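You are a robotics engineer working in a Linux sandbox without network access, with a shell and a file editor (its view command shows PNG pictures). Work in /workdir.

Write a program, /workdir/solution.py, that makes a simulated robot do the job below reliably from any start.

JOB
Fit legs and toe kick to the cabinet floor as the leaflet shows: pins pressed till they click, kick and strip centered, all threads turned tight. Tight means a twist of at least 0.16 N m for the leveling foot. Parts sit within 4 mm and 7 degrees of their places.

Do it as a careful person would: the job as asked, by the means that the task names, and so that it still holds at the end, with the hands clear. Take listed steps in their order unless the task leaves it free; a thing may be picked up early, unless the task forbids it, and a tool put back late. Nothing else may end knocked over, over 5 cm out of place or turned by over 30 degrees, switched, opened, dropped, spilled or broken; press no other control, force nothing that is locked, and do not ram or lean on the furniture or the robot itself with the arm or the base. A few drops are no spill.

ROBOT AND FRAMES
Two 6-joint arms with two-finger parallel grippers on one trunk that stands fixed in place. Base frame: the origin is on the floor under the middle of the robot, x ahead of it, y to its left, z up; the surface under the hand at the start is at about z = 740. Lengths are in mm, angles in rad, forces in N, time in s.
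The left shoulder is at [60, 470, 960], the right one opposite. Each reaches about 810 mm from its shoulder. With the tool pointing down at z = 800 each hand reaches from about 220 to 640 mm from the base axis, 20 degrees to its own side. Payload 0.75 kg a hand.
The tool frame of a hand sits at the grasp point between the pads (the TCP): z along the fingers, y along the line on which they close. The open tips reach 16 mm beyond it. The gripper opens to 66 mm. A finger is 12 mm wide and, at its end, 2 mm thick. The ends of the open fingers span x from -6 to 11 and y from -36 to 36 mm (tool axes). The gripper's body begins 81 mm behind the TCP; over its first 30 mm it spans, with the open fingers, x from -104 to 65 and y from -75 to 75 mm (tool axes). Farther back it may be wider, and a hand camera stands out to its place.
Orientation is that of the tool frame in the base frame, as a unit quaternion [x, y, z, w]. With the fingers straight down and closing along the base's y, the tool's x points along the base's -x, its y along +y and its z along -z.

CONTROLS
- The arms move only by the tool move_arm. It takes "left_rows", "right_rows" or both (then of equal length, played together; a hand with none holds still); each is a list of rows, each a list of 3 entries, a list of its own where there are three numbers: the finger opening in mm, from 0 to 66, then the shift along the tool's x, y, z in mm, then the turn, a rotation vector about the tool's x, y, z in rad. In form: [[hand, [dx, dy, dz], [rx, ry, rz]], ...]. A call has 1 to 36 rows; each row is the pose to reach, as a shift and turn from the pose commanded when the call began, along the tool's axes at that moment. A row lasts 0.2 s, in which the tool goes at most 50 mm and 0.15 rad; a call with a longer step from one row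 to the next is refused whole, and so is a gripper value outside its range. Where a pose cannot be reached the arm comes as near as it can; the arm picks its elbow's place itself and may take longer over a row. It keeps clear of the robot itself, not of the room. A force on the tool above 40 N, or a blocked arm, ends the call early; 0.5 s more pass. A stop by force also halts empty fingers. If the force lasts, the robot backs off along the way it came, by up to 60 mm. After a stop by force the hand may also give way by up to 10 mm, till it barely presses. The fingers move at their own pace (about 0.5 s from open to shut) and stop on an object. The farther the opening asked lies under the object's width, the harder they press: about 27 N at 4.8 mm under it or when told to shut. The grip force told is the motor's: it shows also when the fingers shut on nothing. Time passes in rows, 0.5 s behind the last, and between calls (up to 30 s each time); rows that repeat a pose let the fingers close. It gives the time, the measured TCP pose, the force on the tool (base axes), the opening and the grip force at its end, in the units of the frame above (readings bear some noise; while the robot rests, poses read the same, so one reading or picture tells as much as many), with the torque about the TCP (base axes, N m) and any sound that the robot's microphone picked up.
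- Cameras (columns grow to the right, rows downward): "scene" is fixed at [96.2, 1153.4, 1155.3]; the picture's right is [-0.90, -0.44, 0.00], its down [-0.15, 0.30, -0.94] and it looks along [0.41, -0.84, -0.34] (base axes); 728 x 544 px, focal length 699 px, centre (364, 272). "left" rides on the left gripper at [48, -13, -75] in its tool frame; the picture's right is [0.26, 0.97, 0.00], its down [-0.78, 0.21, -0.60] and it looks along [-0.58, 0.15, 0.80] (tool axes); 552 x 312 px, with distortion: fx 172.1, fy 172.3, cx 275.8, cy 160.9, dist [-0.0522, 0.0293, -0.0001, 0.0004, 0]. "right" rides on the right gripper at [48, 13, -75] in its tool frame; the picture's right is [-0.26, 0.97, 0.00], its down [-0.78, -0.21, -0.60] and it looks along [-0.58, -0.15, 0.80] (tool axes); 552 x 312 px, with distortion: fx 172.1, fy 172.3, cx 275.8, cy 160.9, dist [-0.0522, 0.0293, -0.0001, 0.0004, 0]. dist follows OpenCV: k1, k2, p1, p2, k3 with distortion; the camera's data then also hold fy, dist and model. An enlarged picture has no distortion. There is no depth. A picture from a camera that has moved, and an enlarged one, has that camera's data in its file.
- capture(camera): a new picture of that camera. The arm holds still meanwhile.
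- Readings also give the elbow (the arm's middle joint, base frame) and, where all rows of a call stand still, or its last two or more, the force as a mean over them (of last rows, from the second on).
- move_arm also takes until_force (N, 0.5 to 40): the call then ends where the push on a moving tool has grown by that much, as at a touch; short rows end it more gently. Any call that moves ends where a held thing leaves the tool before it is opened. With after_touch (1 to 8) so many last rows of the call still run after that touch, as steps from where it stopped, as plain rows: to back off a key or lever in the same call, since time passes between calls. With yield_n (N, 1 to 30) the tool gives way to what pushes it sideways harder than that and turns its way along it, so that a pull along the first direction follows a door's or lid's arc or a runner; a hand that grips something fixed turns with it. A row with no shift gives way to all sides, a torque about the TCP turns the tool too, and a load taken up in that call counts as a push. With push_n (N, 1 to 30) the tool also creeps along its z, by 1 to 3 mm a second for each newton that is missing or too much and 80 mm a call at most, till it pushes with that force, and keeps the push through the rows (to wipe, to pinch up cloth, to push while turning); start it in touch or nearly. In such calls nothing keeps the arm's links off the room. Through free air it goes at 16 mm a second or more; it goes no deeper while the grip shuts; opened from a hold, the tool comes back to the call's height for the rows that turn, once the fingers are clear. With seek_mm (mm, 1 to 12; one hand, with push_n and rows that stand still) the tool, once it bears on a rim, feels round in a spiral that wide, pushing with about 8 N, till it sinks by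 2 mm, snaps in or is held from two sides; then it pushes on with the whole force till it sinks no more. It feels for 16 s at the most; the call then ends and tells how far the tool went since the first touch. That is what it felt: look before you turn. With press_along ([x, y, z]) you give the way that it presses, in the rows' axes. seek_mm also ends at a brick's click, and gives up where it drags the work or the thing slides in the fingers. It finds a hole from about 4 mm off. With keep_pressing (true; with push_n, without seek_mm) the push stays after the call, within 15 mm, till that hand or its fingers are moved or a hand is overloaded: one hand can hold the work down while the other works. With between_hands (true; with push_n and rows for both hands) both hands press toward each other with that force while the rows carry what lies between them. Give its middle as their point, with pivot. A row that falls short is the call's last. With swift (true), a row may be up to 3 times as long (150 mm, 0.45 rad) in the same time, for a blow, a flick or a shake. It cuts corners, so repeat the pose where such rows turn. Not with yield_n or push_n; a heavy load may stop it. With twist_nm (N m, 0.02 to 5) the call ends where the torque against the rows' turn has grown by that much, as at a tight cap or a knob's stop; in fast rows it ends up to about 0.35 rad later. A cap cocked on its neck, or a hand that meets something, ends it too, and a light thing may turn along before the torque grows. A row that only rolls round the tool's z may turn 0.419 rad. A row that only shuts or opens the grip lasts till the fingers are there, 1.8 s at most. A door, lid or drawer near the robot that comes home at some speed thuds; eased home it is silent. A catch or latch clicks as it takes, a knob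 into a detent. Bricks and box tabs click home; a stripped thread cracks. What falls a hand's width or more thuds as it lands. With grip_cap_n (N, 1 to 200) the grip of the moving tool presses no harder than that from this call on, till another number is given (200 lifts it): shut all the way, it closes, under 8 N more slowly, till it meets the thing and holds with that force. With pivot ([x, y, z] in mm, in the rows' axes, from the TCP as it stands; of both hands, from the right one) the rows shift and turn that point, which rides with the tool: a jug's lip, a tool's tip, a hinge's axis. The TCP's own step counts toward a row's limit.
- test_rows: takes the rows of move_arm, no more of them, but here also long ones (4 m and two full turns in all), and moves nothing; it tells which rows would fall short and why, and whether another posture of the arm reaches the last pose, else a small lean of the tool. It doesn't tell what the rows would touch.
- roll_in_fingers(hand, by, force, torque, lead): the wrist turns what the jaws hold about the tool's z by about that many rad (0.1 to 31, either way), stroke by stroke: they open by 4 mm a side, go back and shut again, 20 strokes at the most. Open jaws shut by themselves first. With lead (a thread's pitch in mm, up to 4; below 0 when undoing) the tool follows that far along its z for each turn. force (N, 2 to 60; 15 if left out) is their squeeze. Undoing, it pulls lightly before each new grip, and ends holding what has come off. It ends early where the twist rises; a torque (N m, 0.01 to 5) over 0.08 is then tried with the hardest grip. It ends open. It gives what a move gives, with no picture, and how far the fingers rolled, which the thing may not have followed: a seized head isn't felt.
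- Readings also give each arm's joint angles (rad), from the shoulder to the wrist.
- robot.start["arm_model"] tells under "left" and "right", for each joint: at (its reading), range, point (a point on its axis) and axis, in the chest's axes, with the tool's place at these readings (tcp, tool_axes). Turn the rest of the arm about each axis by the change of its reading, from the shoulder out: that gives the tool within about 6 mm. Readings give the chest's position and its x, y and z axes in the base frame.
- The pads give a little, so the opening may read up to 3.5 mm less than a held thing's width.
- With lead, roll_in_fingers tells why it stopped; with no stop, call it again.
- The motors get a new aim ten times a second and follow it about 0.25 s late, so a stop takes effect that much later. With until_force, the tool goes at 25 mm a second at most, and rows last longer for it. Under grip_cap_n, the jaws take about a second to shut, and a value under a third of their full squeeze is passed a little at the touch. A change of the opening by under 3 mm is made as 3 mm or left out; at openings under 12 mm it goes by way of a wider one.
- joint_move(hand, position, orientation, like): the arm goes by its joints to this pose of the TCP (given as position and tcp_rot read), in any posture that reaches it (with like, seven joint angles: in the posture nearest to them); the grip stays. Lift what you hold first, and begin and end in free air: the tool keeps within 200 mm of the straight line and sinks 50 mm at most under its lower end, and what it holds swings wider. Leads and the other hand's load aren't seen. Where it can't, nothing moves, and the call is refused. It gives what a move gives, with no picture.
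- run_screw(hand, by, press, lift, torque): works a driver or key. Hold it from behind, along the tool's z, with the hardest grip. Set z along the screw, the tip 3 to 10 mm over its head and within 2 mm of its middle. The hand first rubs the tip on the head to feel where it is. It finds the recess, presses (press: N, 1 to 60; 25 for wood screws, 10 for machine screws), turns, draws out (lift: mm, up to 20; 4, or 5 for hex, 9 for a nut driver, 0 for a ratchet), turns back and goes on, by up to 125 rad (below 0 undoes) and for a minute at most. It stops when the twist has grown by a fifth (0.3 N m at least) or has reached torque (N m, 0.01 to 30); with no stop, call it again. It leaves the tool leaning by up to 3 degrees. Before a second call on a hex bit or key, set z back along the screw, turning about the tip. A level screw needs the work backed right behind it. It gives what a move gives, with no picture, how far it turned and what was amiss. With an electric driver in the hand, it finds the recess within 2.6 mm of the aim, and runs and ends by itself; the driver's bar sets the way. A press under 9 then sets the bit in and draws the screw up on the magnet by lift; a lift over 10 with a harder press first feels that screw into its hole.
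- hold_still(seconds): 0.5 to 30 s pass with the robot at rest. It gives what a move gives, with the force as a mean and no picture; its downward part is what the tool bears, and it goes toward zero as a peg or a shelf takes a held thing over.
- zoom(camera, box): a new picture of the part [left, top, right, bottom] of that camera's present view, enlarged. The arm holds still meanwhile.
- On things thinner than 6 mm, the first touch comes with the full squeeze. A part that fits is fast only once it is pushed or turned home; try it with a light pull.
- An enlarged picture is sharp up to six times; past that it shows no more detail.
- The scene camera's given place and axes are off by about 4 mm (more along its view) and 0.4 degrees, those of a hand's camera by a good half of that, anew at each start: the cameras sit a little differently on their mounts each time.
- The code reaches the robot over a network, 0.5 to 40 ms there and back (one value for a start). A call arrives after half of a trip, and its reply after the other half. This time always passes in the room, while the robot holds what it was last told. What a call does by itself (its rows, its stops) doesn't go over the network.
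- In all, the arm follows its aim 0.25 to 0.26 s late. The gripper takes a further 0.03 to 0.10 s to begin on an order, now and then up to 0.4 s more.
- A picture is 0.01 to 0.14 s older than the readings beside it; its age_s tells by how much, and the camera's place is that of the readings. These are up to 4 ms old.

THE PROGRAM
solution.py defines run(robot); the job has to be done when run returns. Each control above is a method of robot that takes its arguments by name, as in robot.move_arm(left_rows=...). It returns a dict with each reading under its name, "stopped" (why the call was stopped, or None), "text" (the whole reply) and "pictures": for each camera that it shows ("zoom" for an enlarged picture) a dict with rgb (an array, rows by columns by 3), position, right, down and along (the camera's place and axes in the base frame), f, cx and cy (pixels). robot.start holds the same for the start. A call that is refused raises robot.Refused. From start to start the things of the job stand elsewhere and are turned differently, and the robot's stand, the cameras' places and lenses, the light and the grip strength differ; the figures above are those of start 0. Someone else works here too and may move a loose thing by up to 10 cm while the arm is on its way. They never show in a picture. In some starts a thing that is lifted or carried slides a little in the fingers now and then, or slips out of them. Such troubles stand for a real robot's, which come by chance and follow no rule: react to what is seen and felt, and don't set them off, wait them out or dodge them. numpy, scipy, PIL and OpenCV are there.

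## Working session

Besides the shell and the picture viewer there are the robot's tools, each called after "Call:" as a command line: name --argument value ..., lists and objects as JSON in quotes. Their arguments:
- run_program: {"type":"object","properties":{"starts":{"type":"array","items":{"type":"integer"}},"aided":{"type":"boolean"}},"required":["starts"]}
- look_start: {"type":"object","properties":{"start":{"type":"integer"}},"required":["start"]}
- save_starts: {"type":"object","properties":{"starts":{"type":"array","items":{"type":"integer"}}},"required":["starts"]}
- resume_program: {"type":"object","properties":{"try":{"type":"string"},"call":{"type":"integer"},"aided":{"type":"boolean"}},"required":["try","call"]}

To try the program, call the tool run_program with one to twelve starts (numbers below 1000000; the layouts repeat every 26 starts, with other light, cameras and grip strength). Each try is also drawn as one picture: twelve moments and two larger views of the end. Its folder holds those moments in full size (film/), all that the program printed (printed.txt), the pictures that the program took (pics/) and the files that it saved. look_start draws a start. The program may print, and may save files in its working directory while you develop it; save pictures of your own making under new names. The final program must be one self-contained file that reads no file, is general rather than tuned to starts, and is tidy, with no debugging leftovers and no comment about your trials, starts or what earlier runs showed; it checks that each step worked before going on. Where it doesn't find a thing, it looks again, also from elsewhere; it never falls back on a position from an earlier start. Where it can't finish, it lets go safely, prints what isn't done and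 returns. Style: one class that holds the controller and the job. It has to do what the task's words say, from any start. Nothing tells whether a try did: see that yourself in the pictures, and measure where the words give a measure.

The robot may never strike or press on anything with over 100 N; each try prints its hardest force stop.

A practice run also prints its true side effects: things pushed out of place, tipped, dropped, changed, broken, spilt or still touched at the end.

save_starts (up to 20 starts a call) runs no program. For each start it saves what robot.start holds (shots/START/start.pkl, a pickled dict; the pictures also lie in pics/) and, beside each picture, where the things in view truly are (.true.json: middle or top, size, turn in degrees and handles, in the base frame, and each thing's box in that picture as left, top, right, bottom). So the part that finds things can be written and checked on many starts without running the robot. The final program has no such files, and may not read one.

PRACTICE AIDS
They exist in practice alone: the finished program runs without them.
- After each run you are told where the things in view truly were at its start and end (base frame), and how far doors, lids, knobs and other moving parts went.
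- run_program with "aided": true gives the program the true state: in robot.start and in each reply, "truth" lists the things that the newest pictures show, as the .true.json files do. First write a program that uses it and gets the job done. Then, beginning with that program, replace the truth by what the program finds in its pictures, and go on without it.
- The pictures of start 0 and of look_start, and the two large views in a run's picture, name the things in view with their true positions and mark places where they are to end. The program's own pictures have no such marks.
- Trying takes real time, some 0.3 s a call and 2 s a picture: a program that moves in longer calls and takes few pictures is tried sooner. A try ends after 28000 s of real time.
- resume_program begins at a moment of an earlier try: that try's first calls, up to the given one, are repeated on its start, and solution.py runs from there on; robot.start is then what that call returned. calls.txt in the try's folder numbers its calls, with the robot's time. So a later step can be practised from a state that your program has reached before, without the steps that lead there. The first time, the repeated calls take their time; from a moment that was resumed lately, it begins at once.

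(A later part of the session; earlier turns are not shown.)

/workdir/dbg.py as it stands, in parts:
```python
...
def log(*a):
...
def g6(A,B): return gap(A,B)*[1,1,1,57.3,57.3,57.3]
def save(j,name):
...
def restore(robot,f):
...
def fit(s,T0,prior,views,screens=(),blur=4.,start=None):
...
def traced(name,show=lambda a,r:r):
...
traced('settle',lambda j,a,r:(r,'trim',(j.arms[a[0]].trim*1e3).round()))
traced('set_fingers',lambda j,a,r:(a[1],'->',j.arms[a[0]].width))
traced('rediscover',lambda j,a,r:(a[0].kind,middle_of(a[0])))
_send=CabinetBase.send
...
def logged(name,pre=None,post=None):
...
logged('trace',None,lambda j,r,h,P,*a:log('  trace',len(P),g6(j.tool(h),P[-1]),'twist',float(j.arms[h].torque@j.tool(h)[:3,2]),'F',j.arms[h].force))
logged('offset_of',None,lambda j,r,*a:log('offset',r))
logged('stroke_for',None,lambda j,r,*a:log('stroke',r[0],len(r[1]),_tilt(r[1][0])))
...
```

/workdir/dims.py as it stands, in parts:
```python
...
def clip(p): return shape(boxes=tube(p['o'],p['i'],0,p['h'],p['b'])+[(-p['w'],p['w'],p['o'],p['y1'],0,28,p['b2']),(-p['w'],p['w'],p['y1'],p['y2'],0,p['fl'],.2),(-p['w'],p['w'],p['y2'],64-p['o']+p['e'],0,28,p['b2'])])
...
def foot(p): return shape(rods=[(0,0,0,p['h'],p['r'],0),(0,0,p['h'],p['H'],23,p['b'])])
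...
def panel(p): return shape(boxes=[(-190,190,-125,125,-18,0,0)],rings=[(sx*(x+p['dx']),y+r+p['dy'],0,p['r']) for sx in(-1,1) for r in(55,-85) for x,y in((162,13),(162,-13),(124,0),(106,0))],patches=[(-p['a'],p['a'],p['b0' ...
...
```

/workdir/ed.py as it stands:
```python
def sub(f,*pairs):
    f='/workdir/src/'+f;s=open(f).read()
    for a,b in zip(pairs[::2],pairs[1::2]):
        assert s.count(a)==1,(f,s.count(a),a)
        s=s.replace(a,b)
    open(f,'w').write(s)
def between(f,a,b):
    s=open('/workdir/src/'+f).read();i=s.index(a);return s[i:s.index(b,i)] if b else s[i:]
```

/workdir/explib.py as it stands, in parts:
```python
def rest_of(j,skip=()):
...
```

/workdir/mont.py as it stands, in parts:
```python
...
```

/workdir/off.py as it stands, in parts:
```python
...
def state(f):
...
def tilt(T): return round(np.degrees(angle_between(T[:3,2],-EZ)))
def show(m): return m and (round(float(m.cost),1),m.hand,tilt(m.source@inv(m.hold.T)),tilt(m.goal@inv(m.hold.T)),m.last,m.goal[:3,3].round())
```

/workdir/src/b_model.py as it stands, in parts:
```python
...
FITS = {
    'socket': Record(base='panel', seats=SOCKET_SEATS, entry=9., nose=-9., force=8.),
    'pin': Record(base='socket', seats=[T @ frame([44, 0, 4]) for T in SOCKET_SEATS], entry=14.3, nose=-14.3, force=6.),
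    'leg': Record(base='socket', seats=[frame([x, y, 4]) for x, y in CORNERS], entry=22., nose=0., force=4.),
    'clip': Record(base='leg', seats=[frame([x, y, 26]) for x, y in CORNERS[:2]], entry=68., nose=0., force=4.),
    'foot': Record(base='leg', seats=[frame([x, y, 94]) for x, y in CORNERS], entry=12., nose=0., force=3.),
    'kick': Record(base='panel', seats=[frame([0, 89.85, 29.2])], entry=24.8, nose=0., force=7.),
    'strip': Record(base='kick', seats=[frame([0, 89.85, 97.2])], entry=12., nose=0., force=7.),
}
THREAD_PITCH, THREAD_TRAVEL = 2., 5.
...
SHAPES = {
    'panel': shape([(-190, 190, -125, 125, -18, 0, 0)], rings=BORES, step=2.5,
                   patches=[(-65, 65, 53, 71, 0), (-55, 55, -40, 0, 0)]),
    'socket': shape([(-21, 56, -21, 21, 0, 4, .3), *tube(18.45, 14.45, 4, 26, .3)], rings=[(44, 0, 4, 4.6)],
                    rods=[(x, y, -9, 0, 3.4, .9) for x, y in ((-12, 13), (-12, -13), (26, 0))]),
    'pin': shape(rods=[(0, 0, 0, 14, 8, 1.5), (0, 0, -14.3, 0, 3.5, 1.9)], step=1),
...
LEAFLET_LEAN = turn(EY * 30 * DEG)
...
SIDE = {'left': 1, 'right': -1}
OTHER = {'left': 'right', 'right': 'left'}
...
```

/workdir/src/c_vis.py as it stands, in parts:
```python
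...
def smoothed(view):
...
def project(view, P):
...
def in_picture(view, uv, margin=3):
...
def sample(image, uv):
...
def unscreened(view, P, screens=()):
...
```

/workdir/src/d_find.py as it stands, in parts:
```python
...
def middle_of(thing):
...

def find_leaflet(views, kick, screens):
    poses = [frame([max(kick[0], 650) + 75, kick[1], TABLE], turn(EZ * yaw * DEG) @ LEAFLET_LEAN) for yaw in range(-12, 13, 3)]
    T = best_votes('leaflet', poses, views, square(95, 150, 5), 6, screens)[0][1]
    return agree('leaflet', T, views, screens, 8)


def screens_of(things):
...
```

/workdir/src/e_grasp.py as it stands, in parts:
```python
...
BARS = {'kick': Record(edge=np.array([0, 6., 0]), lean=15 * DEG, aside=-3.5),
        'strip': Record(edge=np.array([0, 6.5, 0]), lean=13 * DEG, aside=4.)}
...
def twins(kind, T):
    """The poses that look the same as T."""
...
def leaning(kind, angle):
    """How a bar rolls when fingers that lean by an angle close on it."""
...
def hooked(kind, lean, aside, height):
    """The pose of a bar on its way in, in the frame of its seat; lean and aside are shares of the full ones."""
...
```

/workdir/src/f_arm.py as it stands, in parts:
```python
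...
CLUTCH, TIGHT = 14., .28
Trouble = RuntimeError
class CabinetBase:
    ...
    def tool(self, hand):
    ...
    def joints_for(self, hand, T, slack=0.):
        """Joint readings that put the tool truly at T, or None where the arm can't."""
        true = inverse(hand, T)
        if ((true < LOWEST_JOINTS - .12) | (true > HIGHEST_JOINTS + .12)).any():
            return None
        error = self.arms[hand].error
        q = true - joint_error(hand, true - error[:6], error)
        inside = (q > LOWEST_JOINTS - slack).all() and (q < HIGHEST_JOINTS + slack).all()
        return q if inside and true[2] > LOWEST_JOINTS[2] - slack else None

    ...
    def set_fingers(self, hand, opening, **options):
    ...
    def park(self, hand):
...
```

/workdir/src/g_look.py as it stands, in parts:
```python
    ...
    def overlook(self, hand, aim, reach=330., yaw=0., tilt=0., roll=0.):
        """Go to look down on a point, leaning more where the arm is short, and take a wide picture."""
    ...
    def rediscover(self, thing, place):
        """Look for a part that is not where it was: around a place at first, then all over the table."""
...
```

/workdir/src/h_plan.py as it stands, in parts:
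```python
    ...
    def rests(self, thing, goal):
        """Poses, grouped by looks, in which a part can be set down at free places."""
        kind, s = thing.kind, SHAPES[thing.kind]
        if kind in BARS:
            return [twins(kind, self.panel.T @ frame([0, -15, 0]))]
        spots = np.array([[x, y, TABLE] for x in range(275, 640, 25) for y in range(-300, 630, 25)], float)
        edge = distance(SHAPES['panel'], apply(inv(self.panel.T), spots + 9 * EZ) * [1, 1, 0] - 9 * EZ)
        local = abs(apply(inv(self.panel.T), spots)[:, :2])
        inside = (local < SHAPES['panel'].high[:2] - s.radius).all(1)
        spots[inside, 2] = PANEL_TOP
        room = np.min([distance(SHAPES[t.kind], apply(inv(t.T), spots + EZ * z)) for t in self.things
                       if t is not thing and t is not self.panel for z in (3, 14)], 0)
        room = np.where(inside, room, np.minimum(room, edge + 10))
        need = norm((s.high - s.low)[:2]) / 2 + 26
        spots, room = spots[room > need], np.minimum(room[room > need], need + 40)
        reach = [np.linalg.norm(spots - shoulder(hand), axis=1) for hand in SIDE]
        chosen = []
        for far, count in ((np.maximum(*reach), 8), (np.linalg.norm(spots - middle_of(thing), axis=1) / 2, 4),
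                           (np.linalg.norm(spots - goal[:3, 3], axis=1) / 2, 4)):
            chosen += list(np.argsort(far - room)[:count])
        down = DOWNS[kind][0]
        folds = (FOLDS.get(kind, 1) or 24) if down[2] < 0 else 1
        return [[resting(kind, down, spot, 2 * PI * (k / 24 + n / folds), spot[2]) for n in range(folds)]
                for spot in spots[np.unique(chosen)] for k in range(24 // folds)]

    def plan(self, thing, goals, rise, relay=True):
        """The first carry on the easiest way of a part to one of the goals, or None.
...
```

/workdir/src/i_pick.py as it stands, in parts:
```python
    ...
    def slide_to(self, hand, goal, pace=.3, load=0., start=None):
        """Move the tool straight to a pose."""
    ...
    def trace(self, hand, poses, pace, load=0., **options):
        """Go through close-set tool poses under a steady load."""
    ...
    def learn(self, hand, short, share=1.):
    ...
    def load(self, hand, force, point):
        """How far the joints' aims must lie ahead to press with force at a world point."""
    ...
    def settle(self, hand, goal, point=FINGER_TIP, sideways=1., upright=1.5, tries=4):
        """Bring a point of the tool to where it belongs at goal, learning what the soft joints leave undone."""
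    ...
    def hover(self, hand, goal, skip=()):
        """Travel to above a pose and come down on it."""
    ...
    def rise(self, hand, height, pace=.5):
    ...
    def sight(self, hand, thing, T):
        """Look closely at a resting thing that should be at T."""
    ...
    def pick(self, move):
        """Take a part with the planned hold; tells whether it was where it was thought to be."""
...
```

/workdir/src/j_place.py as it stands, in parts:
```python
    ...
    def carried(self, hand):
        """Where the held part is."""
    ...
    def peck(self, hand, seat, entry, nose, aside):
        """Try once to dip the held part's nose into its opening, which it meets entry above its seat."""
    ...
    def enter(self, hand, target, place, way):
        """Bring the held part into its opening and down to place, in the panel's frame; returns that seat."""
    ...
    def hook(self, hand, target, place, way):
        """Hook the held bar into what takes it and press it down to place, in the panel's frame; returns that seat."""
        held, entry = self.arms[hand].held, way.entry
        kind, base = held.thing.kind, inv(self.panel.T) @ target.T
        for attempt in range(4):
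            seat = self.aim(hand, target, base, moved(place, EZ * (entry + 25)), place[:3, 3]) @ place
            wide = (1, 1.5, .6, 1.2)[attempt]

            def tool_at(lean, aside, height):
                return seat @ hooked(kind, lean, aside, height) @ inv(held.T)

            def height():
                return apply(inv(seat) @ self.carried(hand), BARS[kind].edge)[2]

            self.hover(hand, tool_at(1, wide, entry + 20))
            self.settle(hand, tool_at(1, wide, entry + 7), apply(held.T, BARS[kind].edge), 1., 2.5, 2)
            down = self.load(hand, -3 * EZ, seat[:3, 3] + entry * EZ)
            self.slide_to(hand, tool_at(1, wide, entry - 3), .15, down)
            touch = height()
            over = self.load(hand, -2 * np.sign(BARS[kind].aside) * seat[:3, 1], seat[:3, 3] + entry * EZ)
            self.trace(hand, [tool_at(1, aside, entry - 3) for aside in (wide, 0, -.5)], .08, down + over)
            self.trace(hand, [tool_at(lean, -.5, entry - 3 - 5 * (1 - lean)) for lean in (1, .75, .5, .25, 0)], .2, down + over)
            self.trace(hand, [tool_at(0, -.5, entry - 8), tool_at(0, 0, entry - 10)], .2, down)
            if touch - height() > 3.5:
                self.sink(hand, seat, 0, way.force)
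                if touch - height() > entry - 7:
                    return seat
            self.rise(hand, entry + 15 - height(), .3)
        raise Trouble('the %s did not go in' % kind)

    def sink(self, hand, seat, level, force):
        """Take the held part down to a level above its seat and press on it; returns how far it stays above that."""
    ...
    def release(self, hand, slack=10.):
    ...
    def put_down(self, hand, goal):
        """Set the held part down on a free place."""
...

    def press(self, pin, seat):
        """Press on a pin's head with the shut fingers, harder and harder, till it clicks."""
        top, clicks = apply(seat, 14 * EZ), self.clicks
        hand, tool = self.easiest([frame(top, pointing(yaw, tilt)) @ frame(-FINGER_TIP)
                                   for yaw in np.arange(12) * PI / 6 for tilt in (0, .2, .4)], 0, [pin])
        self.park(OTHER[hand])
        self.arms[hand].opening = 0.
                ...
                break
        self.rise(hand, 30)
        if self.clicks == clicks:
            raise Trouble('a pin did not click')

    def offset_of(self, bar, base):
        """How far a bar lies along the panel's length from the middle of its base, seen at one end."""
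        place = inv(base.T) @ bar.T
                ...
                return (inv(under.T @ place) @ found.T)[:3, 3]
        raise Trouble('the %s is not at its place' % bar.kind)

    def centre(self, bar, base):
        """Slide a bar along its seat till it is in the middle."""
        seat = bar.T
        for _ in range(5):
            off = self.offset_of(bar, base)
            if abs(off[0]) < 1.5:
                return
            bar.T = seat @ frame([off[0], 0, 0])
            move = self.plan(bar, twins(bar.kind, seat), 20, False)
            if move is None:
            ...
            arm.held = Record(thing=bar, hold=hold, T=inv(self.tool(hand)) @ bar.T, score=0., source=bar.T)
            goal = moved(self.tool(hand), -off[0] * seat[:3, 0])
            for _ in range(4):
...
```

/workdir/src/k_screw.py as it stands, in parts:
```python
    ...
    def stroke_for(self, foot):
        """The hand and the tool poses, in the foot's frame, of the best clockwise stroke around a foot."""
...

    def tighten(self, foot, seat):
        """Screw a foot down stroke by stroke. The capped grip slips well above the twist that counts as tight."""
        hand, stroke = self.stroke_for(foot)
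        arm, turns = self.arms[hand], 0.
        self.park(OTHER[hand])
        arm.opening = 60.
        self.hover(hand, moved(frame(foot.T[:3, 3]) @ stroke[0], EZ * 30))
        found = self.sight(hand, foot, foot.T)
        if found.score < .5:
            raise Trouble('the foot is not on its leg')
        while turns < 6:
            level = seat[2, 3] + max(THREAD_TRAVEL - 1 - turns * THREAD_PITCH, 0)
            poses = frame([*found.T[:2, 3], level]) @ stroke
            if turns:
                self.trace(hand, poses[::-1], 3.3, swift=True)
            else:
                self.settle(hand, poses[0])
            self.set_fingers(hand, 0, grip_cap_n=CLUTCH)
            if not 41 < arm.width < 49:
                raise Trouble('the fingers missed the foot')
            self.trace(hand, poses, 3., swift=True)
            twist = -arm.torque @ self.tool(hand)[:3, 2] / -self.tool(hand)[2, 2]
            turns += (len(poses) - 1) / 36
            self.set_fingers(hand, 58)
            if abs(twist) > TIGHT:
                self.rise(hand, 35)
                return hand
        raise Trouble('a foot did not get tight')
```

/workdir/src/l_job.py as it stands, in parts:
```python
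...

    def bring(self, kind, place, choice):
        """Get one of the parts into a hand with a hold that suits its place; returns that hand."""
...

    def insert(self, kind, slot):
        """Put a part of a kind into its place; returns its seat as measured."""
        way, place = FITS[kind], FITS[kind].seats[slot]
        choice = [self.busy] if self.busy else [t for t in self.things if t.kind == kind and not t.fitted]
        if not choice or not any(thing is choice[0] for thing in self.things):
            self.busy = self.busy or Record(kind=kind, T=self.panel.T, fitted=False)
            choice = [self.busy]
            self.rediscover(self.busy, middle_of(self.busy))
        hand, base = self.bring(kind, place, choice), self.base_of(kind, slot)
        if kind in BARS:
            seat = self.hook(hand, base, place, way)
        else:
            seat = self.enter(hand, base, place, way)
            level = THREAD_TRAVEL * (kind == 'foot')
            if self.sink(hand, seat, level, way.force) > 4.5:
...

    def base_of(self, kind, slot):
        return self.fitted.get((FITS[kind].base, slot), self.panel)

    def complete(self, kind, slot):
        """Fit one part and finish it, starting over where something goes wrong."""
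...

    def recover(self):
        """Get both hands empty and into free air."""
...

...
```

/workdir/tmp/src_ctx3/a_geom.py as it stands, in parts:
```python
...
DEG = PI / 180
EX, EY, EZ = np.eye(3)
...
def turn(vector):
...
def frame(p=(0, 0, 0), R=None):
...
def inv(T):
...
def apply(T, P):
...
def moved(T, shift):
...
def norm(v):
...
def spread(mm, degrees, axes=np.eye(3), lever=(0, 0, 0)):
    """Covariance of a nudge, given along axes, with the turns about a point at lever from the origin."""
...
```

```bash
cd /workdir && cat > mv.py <<'E'
import pickle,numpy as np,sys
np.set_printoptions(suppress=True,precision=2,linewidth=200)
f=open(f'runs/{sys.argv[1]}/moves.pkl','rb');a,b=int(sys.argv[2]),int(sys.argv[3])
while 1:
    try: n,h,P,q,F,tq,r,o=pickle.load(f)
    except EOFError: break
    if a<=n<=b: print(n,h,len(P),r,'q',q,'lag',((P[-1]-q)*1e3).round(),'F',F,'tq',tq)
E
python3 mv.py 028_start0 343 352
```

```text
343 left 8 True q [ 0.29  0.37  1.67 -0.02  1.09  0.15] lag [ -2. -16.  -5.  -2.  -1.  -7.] F [ 1.8 -1.3  0.5] tq [0.04 0.19 0.01]
344 left 7 True q [ 0.29  0.37  1.68 -0.01  1.09 -2.29] lag [ -0. -15.  -7.  -4.   4.  -6.] F [ 1.2 -0.6  0.1] tq [-0.09 -0.11  0.07]
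345 left 2 True q [ 0.29  0.37  1.67 -0.02  1.09 -2.82] lag [ -2. -15.  -7.  -1.   4. -13.] F [ 2.4 -2.1  0.3] tq [-0.02  0.15  0.01]
346 left 1 True q [ 0.29  0.37  1.67 -0.02  1.09 -2.83] lag [ -1. -16.  -6.  -1.  -2.  -0.] F [-0.44  0.15 -0.47] tq [0.06 0.17 0.06]
347 left 7 True q [ 0.29  0.37  1.67 -0.02  1.1  -0.41] lag [ -2. -14.  -6.   1.  -7.   8.] F [-5.8  0.9 -1.6] tq [ 0.02 -0.16 -0.03]
348 left 7 True q [ 0.29  0.37  1.67 -0.02  1.09  2.18] lag [  1. -15.  -6.  -2.  -3.  11.] F [ 3.  -1.   0.7] tq [ 0.11  0.15 -0.06]
349 left 2 True q [ 0.29  0.37  1.67 -0.02  1.09  2.75] lag [  1. -14.  -5.   1.  -2.   7.] F [ 3.2 -0.8  1.3] tq [0.  0.2 0. ]
350 left 1 True q [ 0.29  0.37  1.67 -0.02  1.09  2.76] lag [  1. -14.  -6.   1.  -4.   2.] F [ 1.13 -0.31  0.38] tq [ 0.1   0.16 -0.01]
351 left 8 True q [ 0.29  0.37  1.67 -0.01  1.09  0.19] lag [  1. -14.  -6.  -4.   1. -49.] F [ 0.8 -1.3 -0.4] tq [-0.07 -0.02  0.44]
352 left 7 False q [ 0.27  0.37  1.68 -0.03  1.08 -2.03] lag [  22.  -13.   -7.   10.    5. -267.] F [ 0.4  0.5 -0.4] tq [-0.07 -0.04 -0.03]
```

```bash
cd /workdir && python3 - <<'E'
exec(open('ed.py').read())
sub('k_screw.py',between('k_screw.py','    def tighten',None),'''    def tighten(self, foot, seat):
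        """Screw a foot down stroke by stroke; the capped grip slips before the thread can suffer.

        Tells whether the foot was on its leg.
        """
        hand, stroke = self.stroke_for(foot)
        arm, turns = self.arms[hand], 0.
        self.park(OTHER[hand])
        arm.opening = 60.
        self.hover(hand, moved(frame(foot.T[:3, 3]) @ stroke[0], EZ * 30))
        found = self.sight(hand, foot, foot.T)
        if found.score < .5:
            return False
        while turns < 6:
            level = seat[2, 3] + max(THREAD_TRAVEL - 1.5 - turns * THREAD_PITCH, -.5)
            poses = frame([*found.T[:2, 3], level]) @ stroke
            if turns:
                self.trace(hand, poses[::-1], 3.3, swift=True)
            else:
                self.settle(hand, poses[0])
            self.set_fingers(hand, 0, grip_cap_n=CLUTCH)
            if not 41 < arm.width < 49:
                raise Trouble('the fingers missed the foot')
            for part in np.array_split(np.arange(1, len(poses)), np.ceil((len(poses) - 1) / 11)):
                self.trace(hand, poses[part[0] - 1:part[-1] + 1], 3., swift=True)
                axis = self.tool(hand)[:3, 2]
                if arm.torque @ axis / axis[2] > TIGHT:
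                    self.set_fingers(hand, 58)
                    self.rise(hand, 35)
                    return True
            turns += (len(poses) - 1) / 36
            self.set_fingers(hand, 58)
        raise Trouble('a foot did not get tight')
''')
sub('j_place.py',between('j_place.py','    def press','        top, clicks'),'''    def press(self, pin, seat):
        """Press on a pin's head with the shut fingers, harder and harder, till it clicks; tells whether it did."""
''','''        if self.clicks == clicks:
            raise Trouble('a pin did not click')
''','''        if self.clicks == clicks and found.score > .5:
            raise Trouble('a pin did not click')
        return self.clicks > clicks
''','''middle of its base, seen at one end."""''','''middle of its base; None where it isn't seen in place."""''',
'''[:3, 3]
        raise Trouble('the %s is not at its place' % bar.kind)
''','''[0, 3]
        return None
''','''till it is in the middle."""
        seat = bar.T
''','''till it is in the middle; tells whether it was in its seat."""
        seat = bar.T = self.panel.T @ FITS[bar.kind].seats[0]
''','''            if abs(off[0]) < 1.5:
                return
            bar.T = seat @ frame([off[0], 0, 0])
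''','''            if off is None or abs(off) < 1.5:
                return off is not None
            bar.T = seat @ frame([off, 0, 0])
''','-off[0] * seat','-off * seat')
sub('l_job.py',between('l_job.py','    def complete','    def recover'),'''    def finish(self, kind, slot, seat):
        """Click, tighten or centre the part that was just put in; tells whether it was there."""
        if kind == 'pin':
            return self.clicks > self.busy.clicks or self.press(self.busy, seat)
        if kind == 'foot':
            return self.tighten(self.busy, seat)
        return kind not in BARS or self.centre(self.busy, self.base_of(kind, slot))

    def complete(self, kind, slot):
        """Fit one part, starting over where something goes wrong."""
        self.busy, seat, last = None, None, Trouble('a %s does not stay in its place' % kind)
        for _ in range(7):
            try:
                if seat is None:
                    seat = self.insert(kind, slot)
                if self.finish(kind, slot, seat):
                    self.busy.T, self.busy.fitted = self.panel.T @ FITS[kind].seats[slot], True
                    self.fitted[kind, slot] = self.busy
                    return
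                seat = None
            except self.mishaps as trouble:
                last = trouble
                self.recover()
        raise last

''','''        hand, base = self.bring(kind, place, choice), self.base_of(kind, slot)
''','''        hand, base = self.bring(kind, place, choice), self.base_of(kind, slot)
        self.busy.clicks = self.clicks
''')
E
cat > exp.py <<'E'
def run(robot):
    j=restore(robot,'024_start0/foot');h='left';a=j.arms[h];seat=j.seat;O=np.zeros(3);t=a.held.thing;SHOW[0]=1
    for k in range(4):
        if j.peck(h,seat,12,O,O): break
    j.sink(h,seat,5,3);j.release(h,14);t.T=j.panel.T@FITS['foot'].seats[0]@frame([0,0,5]);t.fitted=True;j.fitted['foot',0]=t;save(j,'foot0')
    rest_of(j,['socket','pin','leg','foot'])
E
./build.sh exp.py
```

```text
(no output)
```

Call:
resume_program --try "024_start0" --call 312

```text
start 0: the program ran to its end; ended at 571 s after 121 calls; force stops 0; side effects: none; picture: runs/029_start0/film.png
truly, at the start (base frame, mm): cabinet floor panel middle [410.0, 203.0, 749.0], turned -94.0 degrees; leg socket middle [308.0, 474.0, 757.0], turned 5.0 degrees; square leg middle [484.0, -93.0, 791.0], turned -161.0 degrees; leg socket middle [422.0, 544.0, 757.0], turned 14.0 degrees; square leg middle [633.0, -152.0, 791.0], turned 103.0 degrees; leg socket middle [519.0, 468.0, 757.0], turned 13.0 degrees; square leg middle [473.0, -192.0, 791.0], turned -84.0 degrees; leg socket middle [630.0, 665.0, 757.0], turned 98.0 degrees; square leg middle [590.0, -90.0, 791.0], turned -6.0 degrees; toe kick clip middle [723.0, 585.0, 754.0], turned -84.0 degrees; toe kick clip middle [583.0, 562.0, 754.0], turned -179.0 degrees; toe kick middle [649.0, 125.0, 786.0], turned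 -84.0 degrees; sealing strip middle [577.0, 203.0, 748.0], turned -90.0 degrees; locking pin middle [521.0, 545.0, 748.0], turned -152.0 degrees; leveling foot middle [551.0, -169.0, 752.0], turned -69.0 degrees; locking pin middle [680.0, 464.0, 748.0], turned -171.0 degrees
truly, at the end (base frame, mm): cabinet floor panel middle [410.0, 203.0, 749.0], turned -94.0 degrees; leg socket middle [335.0, 341.0, 766.0], turned -94.0 degrees; square leg middle [456.0, 48.0, 813.0], turned -94.0 degrees; leg socket middle [475.0, 331.0, 766.0], turned -94.0 degrees; square leg middle [633.0, -152.0, 791.0], turned 103.0 degrees; leg socket middle [455.0, 66.0, 766.0], turned 86.0 degrees; square leg middle [478.0, 348.0, 813.0], turned 176.0 degrees; leg socket middle [316.0, 77.0, 766.0], turned 86.0 degrees; square leg middle [590.0, -90.0, 791.0], turned -6.0 degrees; toe kick clip middle [491.0, 347.0, 798.0], turned -94.0 degrees; toe kick clip middle [468.0, 47.0, 798.0], turned -94.0 degrees; toe kick middle [503.0, 196.0, 825.0], turned -94.0 degrees; sealing strip middle [507.0, 195.0, 861.0], turned -94.0 degrees; locking pin middle [521.0, 545.0, 748.0], turned -152.0 degrees; leveling foot middle [480.0, 348.0, 869.0], turned 63.0 degrees; locking pin middle [680.0, 464.0, 748.0], turned -171.0 degrees
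```

```bash
cd /workdir && cut -c1-200 runs/029_start0/log.txt | grep -v set_fingers | tail -n +5
```

```text
[  38 #318] PICK kick [649. 124. 786.] left cost 6.65 last True tilt 30 33 lean -8 to [497. 195. 814.]
[  48 #321]   fit kick 0.83 154 [-0.4 -0.  -1.2  0.  -0.  -0.2] sd [11 50 12  6  7  1]
[  51 #322] settle [0.9 0.4 0.7] trim [ -0.  11. -17.  -1.  11.   1.]
[  59 #325]   fit kick 0.77 54 [ 2.   0.7 -1.8 -0.2  0.8  0.1] sd [28  3 15  3 18  5]
[  70 #328]   fit kick 0.9 54 [ 0.3 -0.1 -0.2  0.1  0.1 -0.1] sd [28  3 15  3 17  5]
[  70 #328]   fit panel 0.72 319 [-0.3 -0.7 -0.1 -0.  -0.1  0. ] sd [4 5 5 2 1 2]
[  81 #331] settle [0.5 0.2 1.6] trim [ 3. -7.  4.  2. -3. -0.]
[ 104 #333]   trace 3 [ 0.1  4.9 -3.5  0.8 -0.1 -0.1] twist 0.0 F [-12.8   3.6  -1.3]
[ 136 #334]   trace 5 [ 0.2  5.7 -5.6  0.9  0.   0.3] twist 0.02 F [10.3 -3.5 -5. ]
[ 148 #335]   trace 2 [-1.   4.6 -6.2  1.   0.2  0. ] twist -0.02 F [10.9 -2.5 -5. ]
[ 165 #336]   sink 0 -2.62 [-1.3  7.9 -2.6  1.3 -0.  -0.1] [ 3.5 -1.5  5. ]
[ 231 #342]   fit panel 0.73 64 [ 3.3 -1.7 -0.1 -0.  -0.1 -0.1] sd [ 5  3 13  3  3  2]
[ 232 #342] offset -5.45
[ 247 #345] settle [-0.6 -0.8 -0. ] trim [ 1.  5. -0.  0.  2.  0.]
[ 389 #356]   fit panel 0.59 71 [ 6.7  3.2 -0.6  0.1 -0.2 -0.1] sd [ 4  3 13  3  3  2]
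[ 390 #356] offset 8.04
[ 404 #359] settle [ 0.1 -0.8  0.6] trim [-1.  4. -7.  1.  2. -3.]
[ 529 #370]   fit panel 0.66 62 [ 1.9 -2.3 -0.  -0.  -0.1 -0.1] sd [ 5  3 13  3  3  2]
[ 529 #370] offset -6.48
[ 550 #375] settle [-0.6 -0.5  0.7] trim [-1.  4. -3.  1.  2. -1.]
[ 653 #386]   fit panel 0.69 64 [ 5.2 -2.4 -0.1 -0.  -0.1 -0.1] sd [ 5  3 13  3  3  2]
[ 654 #386] offset 0.29
[ 654 #386] DONE kick 0 clock 499.0
[ 654 #386] STATE kick0
[ 654 #386] STEP strip 0
[ 662 #386] PICK strip [577. 202. 748.] left cost 9.64 last True tilt 15 20 lean -12 to [504. 195. 869.]
[ 687 #389]   fit strip 0.91 156 [ 0.6 -0.6  1.  -0.2 -0.   0.1] sd [ 2 38  6  4  7  1]
[ 694 #391] settle [ 0.8 -0.8  0.9] trim [ 0.  3. -5.  1.  1. -1.]
[ 704 #394]   fit strip 0.9 44 [ 0.1  0.1  0.3 -0.1  0.1 -0.3] sd [20  4 13  8 11  4]
[ 713 #397]   fit strip 0.89 44 [ 0.1 -0.   0.1  0.1  0.3 -0.1] sd [20  4 12  7 10  4]
[ 714 #397]   fit kick 0.97 25 [ 1.7 -0.1 -0.   0.   0.1  0. ] sd [14 28  7 10 10  3]
[ 723 #400] settle [0.5 0.7 0.2] trim [-1.  4. -8.  3.  7. -6.]
[ 751 #402]   trace 3 [ 0.4  1.  -3.5  0.5  0.4 -0.5] twist -0.03 F [16.  -5.7 -1. ]
[ 786 #403]   trace 5 [-1.2  0.4 -3.6  0.7  0.4 -0.4] twist -0.12 F [10.7 -4.6 -0.3]
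[ 797 #404]   trace 2 [-0.4  0.8 -2.4  0.5  0.  -0.4] twist -0.04 F [-6.8  3.3  2. ]
[ 807 #405]   sink 0 -0.4 [-1.   1.5 -0.4  0.6  0.3 -0.4] [ 3.3 -1.7  2. ]
[ 845 #411]   fit kick 0.67 27 [ 0.8  0.3 -0.1  0.  -0.  -0.2] sd [ 4  5 12  3  3  2]
[ 854 #414]   fit kick 0.92 37 [ 0.8  0.9 -0.2 -0.1  0.  -0.1] sd [ 4  3 12  3  3  2]
[ 854 #414] offset -1.78
[ 872 #418] settle [ 0.  -0.4 -1.2] trim [ 3.  3.  1. -4. -1.  4.]
[ 973 #429]   fit kick 0.67 22 [ 0.8 -0.1 -0.   0.  -0.  -0.2] sd [ 4 14 12  3  3  2]
[ 983 #432]   fit kick 0.91 37 [ 0.8  0.8 -0.3 -0.1  0.  -0.1] sd [ 5  3 12  3  3  2]
[ 984 #432] offset 1.01
[ 984 #432] DONE strip 0 clock 566.8
[ 984 #432] STATE strip0
```

```bash
cd /workdir && ls runs/029_start0/ov; python3 mont.py tmp/m.jpg 3 0.55 runs/029_start0/ov/03{28_panel,42_panel,56_panel,70_panel,86_panel,97_kick}.jpg runs/029_start0/ov/04{11,14,32}_kick.jpg
```

```text
0321_kick.jpg
0325_kick.jpg
0328_kick.jpg
0328_panel.jpg
0342_panel.jpg
0356_panel.jpg
0370_panel.jpg
0386_panel.jpg
0389_strip.jpg
0394_strip.jpg
0397_kick.jpg
0397_strip.jpg
0411_kick.jpg
0414_kick.jpg
0429_kick.jpg
0432_kick.jpg
```

View /workdir/runs/029_start0/film.png

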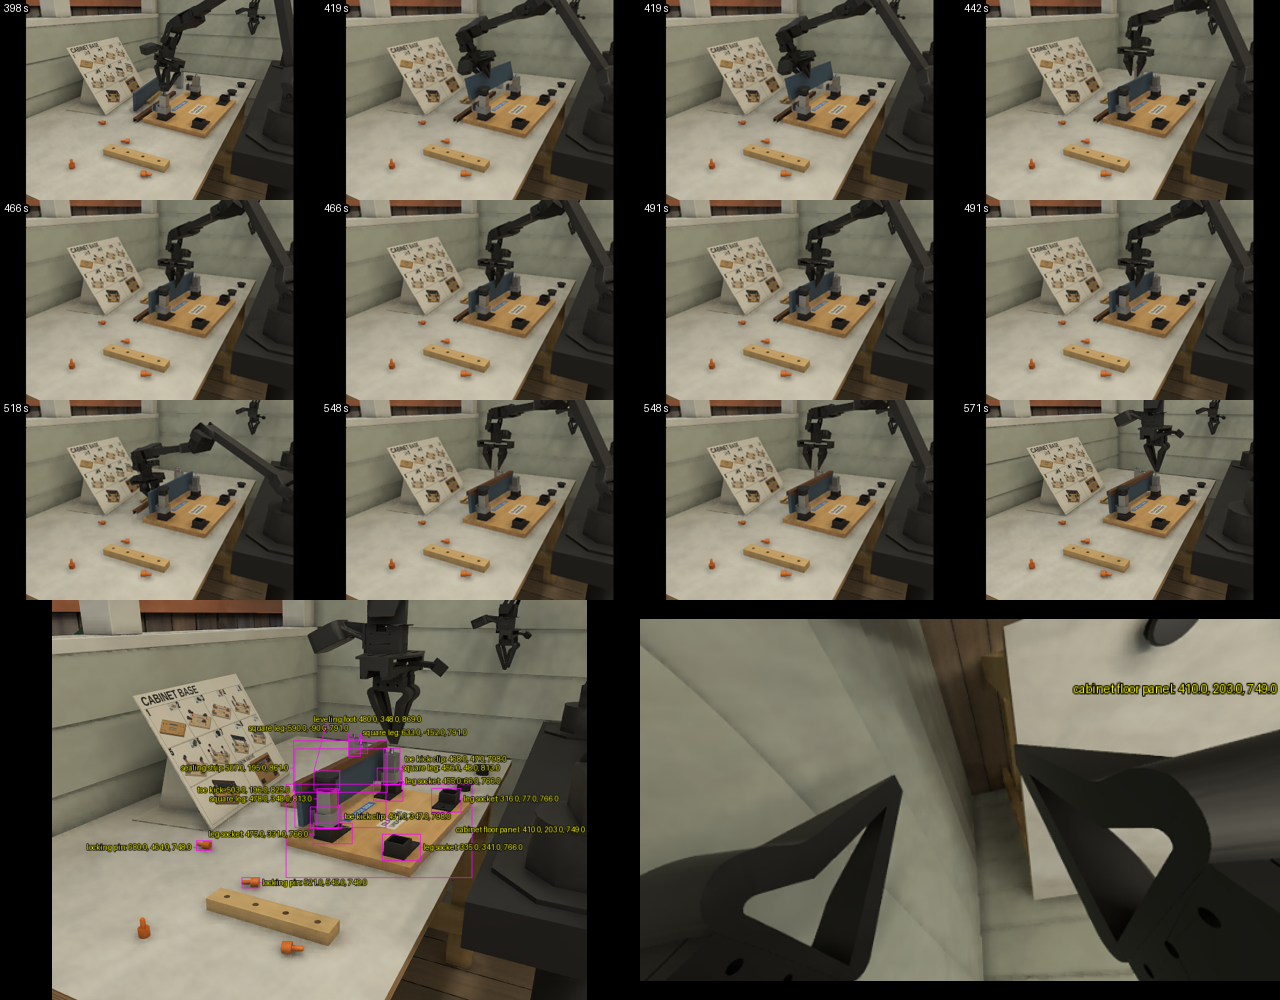

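View /workdir/tmp/m.jpg

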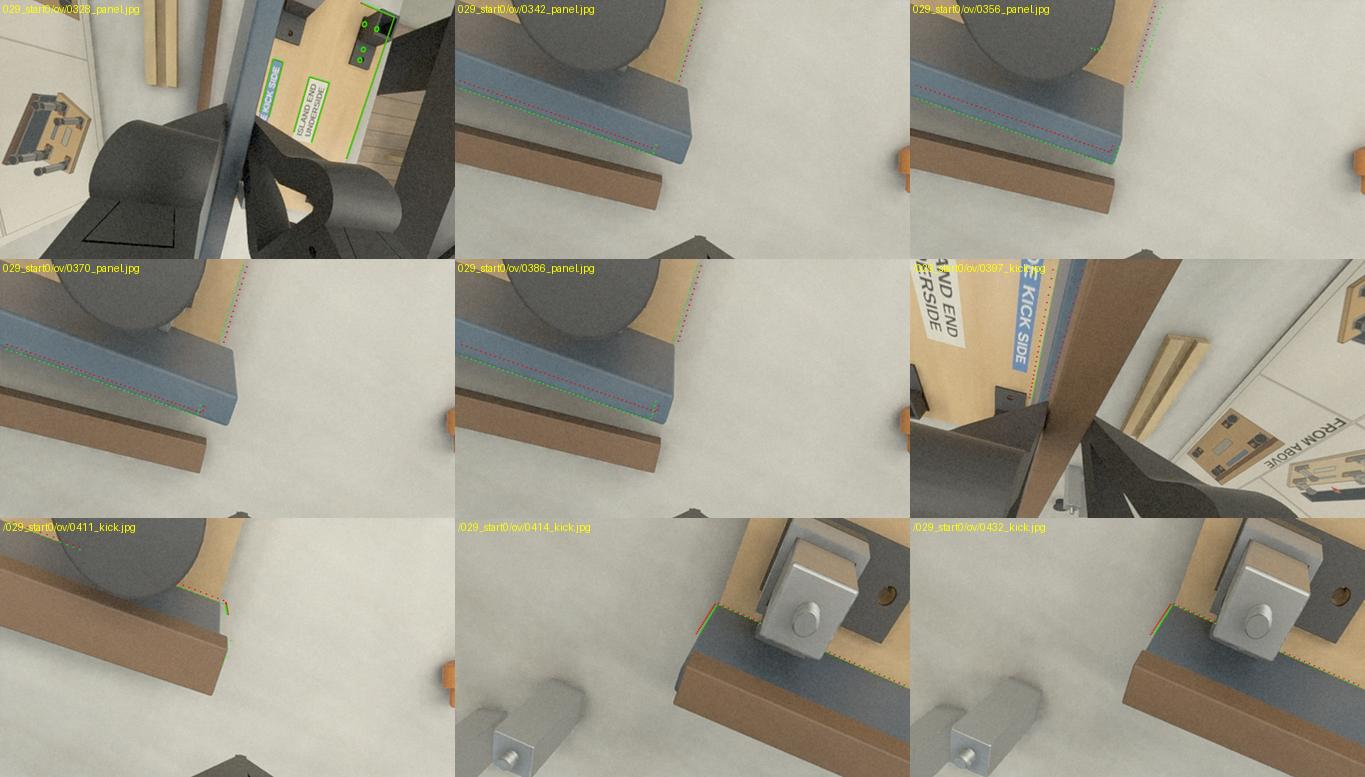

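```bash
cd /workdir
python3 - <<'E'
exec(open('ed.py').read())
sub('b_model.py',"'strip': Record(base='kick',","'strip': Record(base='panel',","THREAD_PITCH,","LANES = {'kick': frame([0, 8, 0]), 'strip': frame([0, -30, 0])}\nTHREAD_PITCH,")
sub('h_plan.py',"self.panel.T @ frame([0, -15, 0])","self.panel.T @ LANES[kind]")
sub('d_find.py','def find_leaflet','''def end_of(view, kind, T, end):
    """How far from the middle of a posed bar the colour of its top ends on one side; None where it doesn't show."""
    x = np.arange(135, 245, .25)
    lines = np.array([np.c_[end * x, 0 * x + y, 0 * x + SHAPES[kind].high[2]] for y in (-2, 0, 2)])
    uv = project(view, apply(T, lines))[0]
    colour = np.log(sample(smoothed(view), uv).mean(0) + 8)
    jump = np.linalg.norm(colour[10:] - colour[:-10], axis=1) * in_picture(view, uv).all(0)[10:]
    first = np.argmax(jump > .25)
    if jump[first] > .25 and unscreened(view, apply(T, lines[1, :first + 20])).all():
        inner, outer = (np.exp(colour[np.clip(first + k, 0, len(x) - 1)]) for k in (-2, 18))
        share = np.clip((outer - np.exp(colour[first:first + 18])) @ (outer - inner) / norm(outer - inner) ** 2, 0, 1)
        return x[first] + .25 * (share.sum() - .5)
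    return None


def find_leaflet''')
sub('j_place.py',between('j_place.py','    def offset_of',None),'''    def sight_bar(self, bar):
        """Measure where a seated bar lies on the panel; tells whether it was seen there."""
        s, place = SHAPES[bar.kind], inv(self.panel.T) @ bar.T
        others = screens_of(t for t in self.fitted.values() if t is not bar)
        leans = [frame([0, y, 0], turn(-EX * a * DEG)) for y, a in (((0, 0), (0, 3), (0, 6), (0, -3)) if bar.kind == 'kick'
                                                                    else ((0, 0), (3, 0), (-3, 0)))]
        for end, yaw in ((-1, 0.), (1, 0.), (-1, -.6), (1, -.6)):
            aim = apply(self.panel.T, [125 * end, 40, 60])
            hand = 'left' if aim[1] > 0 else 'right'
            self.park(OTHER[hand])
            self.arms[hand].opening = 0.
            view = self.overlook(hand, aim, 270, yaw * SIDE[hand])
            if view is None:
                continue
            panel = fit(SHAPES['panel'], self.panel.T, spread([4, 4, 1], .4), [view],
                        others + [(s, bar.T @ lean) for lean in leans], 8)
            prior = spread([.3, 1.5, 1], [2.5, .15, .3], panel.T[:3, :3])
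            found = max((fit(s, panel.T @ place @ lean, prior, [view], others, 4) for lean in leans), key=lambda f: f.score)
            length = end_of(view, bar.kind, found.T, end)
            if min(panel.score, found.score) > .5 and length:
                bar.T = self.panel.T @ inv(panel.T) @ found.T @ frame([end * (length - s.high[0]), 0, 0])
                return True
        return False

    def centre(self, bar):
        """Slide a bar along its seat till it is in the middle; tells whether it was in its seat."""
        for _ in range(6):
            if not self.sight_bar(bar):
                return False
            off = (inv(self.panel.T) @ bar.T)[0, 3]
            if abs(off) < 1.4:
                return True
            seat = bar.T @ frame([-off, 0, 0])
            move = self.plan(bar, twins(bar.kind, seat), 20, False)
            if move is None:
                break
            hand, hold, arm = move.hand, move.hold, self.arms[move.hand]
            tool = move.source @ leaning(bar.kind, move.lean) @ inv(hold.T)
            self.park(OTHER[hand])
            arm.opening = hold.width + 18
            self.hover(hand, moved(tool, EZ * 45))
            self.settle(hand, tool, hold.pinch, 1., 1.5, 3)
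            arm.held = Record(thing=bar, hold=hold, T=inv(self.tool(hand)) @ bar.T, score=0., source=bar.T)
            self.set_fingers(hand, 0, grip_cap_n=200)
            self.shift(hand, seat, 4)
            self.sink(hand, seat, 0, 3)
            self.release(hand)
            bar.T = seat
        raise Trouble('the %s could not be centred' % bar.kind)

    def shift(self, hand, seat, level):
        """Bring the held bar to the middle of its seat, at a level above it."""
        goal = seat @ frame(EZ * level)
        for _ in range(3):
            short = self.slide_to(hand, goal @ inv(self.arms[hand].held.T), .15)
            if abs((goal - self.carried(hand))[:3, 3] @ seat[:3, 0]) < .6:
                break
            self.learn(hand, short, .7)
''','''            self.trace(hand, [tool_at(0, -.5, entry - 8), tool_at(0, 0, entry - 10)], .2, down)
            if touch - height() > 3.5:
                self.sink(hand, seat, 0, way.force)
                if touch - height() > entry - 7:
''','''            if touch - height() > 3.5:
                self.shift(hand, seat, max(height() - 3, 3))
                self.sink(hand, seat, 0, way.force)
                if touch - height() > entry - 7:
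''')
sub('l_job.py',between('l_job.py','    def bring','    def insert'),'''    def bring(self, kind, place, rise):
        """Get a part of a kind into a hand with a hold that suits a place in the panel's frame; returns that hand."""
        choice = [self.busy] if self.busy else [t for t in self.things if t.kind == kind and not t.fitted]
        if not choice or not any(thing is choice[0] for thing in self.things):
            self.busy = self.busy or Record(kind=kind, T=self.panel.T, fitted=False)
            choice = [self.busy]
            self.rediscover(self.busy, middle_of(self.busy))
        for _ in range(8):
            goals = twins(kind, self.panel.T @ place)
            moves = [self.plan(thing, goals, rise, False) for thing in choice]
            if min(move.cost if move else np.inf for move in moves) > (11 if kind == 'pin' else 3):
                moves = [self.plan(thing, goals, rise) for thing in choice]
            if not any(moves):
                raise Trouble('no hand can bring a %s to its place' % kind)
            move = min(filter(None, moves), key=lambda move: move.cost)
            self.busy, choice = move.thing, [move.thing]
            if not self.pick(move):
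                continue
            if move.last:
                self.arms[move.hand].held.T = self.arms[move.hand].held.T @ inv(goals[move.way]) @ goals[0]
                return move.hand
            self.put_down(move.hand, move.goal)
        raise Trouble('the %s could not be taken' % kind)

    def stage_strip(self):
        """Lay the strip ready on the panel if the fitted kick would keep the hand from taking it."""
        self.busy = None
        goals = twins('strip', self.panel.T @ FITS['strip'].seats[0] @ hooked('strip', 1, 1, FITS['strip'].entry))
        for strip in [thing for thing in self.things if thing.kind == 'strip']:
            things = self.things
            self.things = [thing for thing in things if thing.kind != 'kick'] + [
                Record(kind='kick', T=self.panel.T @ FITS['kick'].seats[0] @ frame(R=turn(-EX * a))) for a in (0, .11)]
            move = self.plan(strip, goals, 35, False)
            self.things = things
            staging = self.plan(strip, twins('strip', self.panel.T @ LANES['strip']), 130, False)
            if staging and (move is None or move.cost > staging.cost + 4):
                self.put_down(self.bring('strip', LANES['strip'], 130), self.panel.T @ LANES['strip'])
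        self.busy = None

''',between('l_job.py',"        choice = [self.busy] if self.busy else [t for t in self.things if t.kind == kind and not t.fitted]\n        if not choice or not any(thing is choice[0] for thing in self.things):\n            self.busy = self.busy or Record(kind=kind, T=self.panel.T, fitted=False)\n            choice = [self.busy]\n            self.rediscover(self.busy, middle_of(self.busy))\n        hand, base","            level = THREAD"),'''        base = self.fitted.get((way.base, slot), self.panel)
        if kind == 'strip':
            place = inv(self.panel.T) @ self.fitted['kick', 0].T @ inv(FITS['kick'].seats[0]) @ place
            place[0, 3] = 0
        if kind in BARS:
            hand = self.bring(kind, place @ hooked(kind, 1, 1, way.entry), 35)
            seat = self.hook(hand, base, place, way)
        else:
            hand = self.bring(kind, place, way.entry + 30)
            self.busy.clicks = self.clicks
            seat = self.enter(hand, base, place, way)
''','''    def base_of(self, kind, slot):
        return self.fitted.get((FITS[kind].base, slot), self.panel)

''','','def finish(self, kind, slot, seat)','def finish(self, kind, seat)','self.finish(kind, slot, seat)','self.finish(kind, seat)','self.centre(self.busy, self.base_of(kind, slot))','self.centre(self.busy)',
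'''                    self.busy.T, self.busy.fitted = self.panel.T @ FITS[kind].seats[slot], True
                    self.fitted[kind, slot] = self.busy
''','''                    self.fitted[kind, slot], self.busy.fitted = self.busy, True
                    if kind not in BARS:
                        self.busy.T = self.panel.T @ FITS[kind].seats[slot]
''','''                if seat is None:
''','''                if kind == 'kick' and not (self.busy and self.busy.kind == kind):
                    self.stage_strip()
                if seat is None:
''')
s=open('dbg.py').read()
s=s.replace("logged('offset_of',None,lambda j,r,*a:log('offset',r))","logged('sight_bar',None,lambda j,r,b:log('BAR',r,g6(inv(j.panel.T)@b.T,FITS[b.kind].seats[0])))\nlogged('shift',None,lambda j,r,h,seat,l:log('  shift',g6(inv(seat)@j.carried(h),frame(EZ*l))))")
s=s.replace("traced('set_fingers',lambda j,a,r:(a[1],'->',j.arms[a[0]].width))\n","")
open('dbg.py','w').write(s)
E
cat > t7.py <<'E'
exec(open('/workdir/off.py').read());import json
def truth(start):
    return {t['name']:t for f in glob.glob(f'/workdir/shots/{start}/pics/*.true.json') for t in json.load(open(f))['things']}
def sh(m): return m and (round(float(m.cost),1),m.hand[0],tilt(m.source@inv(m.hold.T)),int(m.lean/DEG),int(apply(inv(m.hold.T),m.hold.pinch)[0]))
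for s in range(13):
    j=state('027_start9/survey');TR=truth(s)
    for a in j.arms.values(): a.error=np.zeros(18);a.held=None
    def T(n,z): t=TR[n];return frame([*t['centre'][:2],z],turn(EZ*t['yaw']*DEG))
    j.panel.T=T('cabinet floor panel',758);kick=Record(kind='kick',T=T('toe kick',746));strip=Record(kind='strip',T=T('sealing strip',740))
    j.things=[j.things[0],j.panel,kick,strip,Record(kind='stand',T=T('toe kick',740)),Record(kind='leaflet',T=frame([max(kick.T[0,3],strip.T[0,3])+55,kick.T[1,3],740],LEAFLET_LEAN))]+[Record(kind=k,T=j.panel.T@S) for k in list(FITS)[:5] for S in FITS[k].seats]
    G=lambda k:twins(k,j.panel.T@FITS[k].seats[0]@hooked(k,1,1,FITS[k].entry))
    o=[s,'kick',sh(j.plan(kick,G('kick'),35,False)),'stage',sh(j.plan(strip,twins('strip',j.panel.T@LANES['strip']),130,False))]
    kick.T=j.panel.T@FITS['kick'].seats[0]@frame(R=turn(-EX*.11));o+=['direct',sh(j.plan(strip,G('strip'),35,False))]
    strip.T=j.panel.T@LANES['strip'];o+=['lane',sh(j.plan(strip,G('strip'),35,False))];print(*o)
E
python3 t7.py
```

```text
0 kick (6.7, 'l', 30, 8, -40) stage (0.3, 'l', 0, 2, 0) direct None lane (0.7, 'l', 5, 0, 0)
1 kick (6.1, 'l', 20, -10, 40) stage (0.3, 'l', 0, 2, 0) direct (7.2, 'l', 5, 4, 0) lane (0.7, 'l', 5, 0, 0)
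2 kick (6.0, 'l', 25, 8, -40) stage (3.9, 'l', 10, -8, 29) direct None lane (3.2, 'l', 25, 0, 0)
3 kick (15.1, 'l', 30, -20, 40) stage (2.6, 'l', 10, 8, 0) direct (4.6, 'l', 30, 0, 0) lane (3.5, 'l', 25, 0, 0)
4 kick (2.8, 'l', 15, 8, 0) stage (0.2, 'l', 0, 2, 0) direct (6.5, 'l', 10, 12, 29) lane (0.4, 'l', 0, 0, 0)
5 kick (8.2, 'l', 30, -10, 40) stage (2.7, 'l', 10, -6, 29) direct (7.9, 'l', 15, 2, -30) lane (2.6, 'l', 20, 0, 0)
6 kick (4.6, 'l', 20, -6, 40) stage (0.2, 'l', 0, 2, 0) direct (7.4, 'l', 15, -2, -60) lane (1.1, 'l', 10, 0, 0)
7 kick (1.3, 'l', 10, 4, 0) stage (2.0, 'l', 0, 8, 0) direct (6.8, 'l', 5, 6, 0) lane (0.7, 'l', 5, 0, 0)
8 kick (1.5, 'l', 15, 4, 0) stage (0.2, 'l', 0, 2, 0) direct (5.6, 'l', 5, -14, 0) lane (0.4, 'l', 0, 0, 0)
9 kick (11.7, 'l', 20, -18, 40) stage (0.4, 'l', 5, 2, 0) direct (10.2, 'l', 10, 14, 60) lane (1.0, 'l', 10, 0, 0)
10 kick (3.0, 'l', 15, 8, 0) stage None direct (12.5, 'l', 20, -18, 60) lane (0.7, 'l', 5, 0, 0)
11 kick (6.1, 'l', 20, -10, 40) stage (3.3, 'l', 10, -6, 29) direct (3.9, 'l', 20, -2, 30) lane (0.7, 'l', 5, 0, 0)
12 kick (7.3, 'l', 30, 8, -40) stage (0.4, 'l', 0, 0, 0) direct (7.5, 'l', 10, 2, 60) lane (2.3, 'l', 10, 0, 29)
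```

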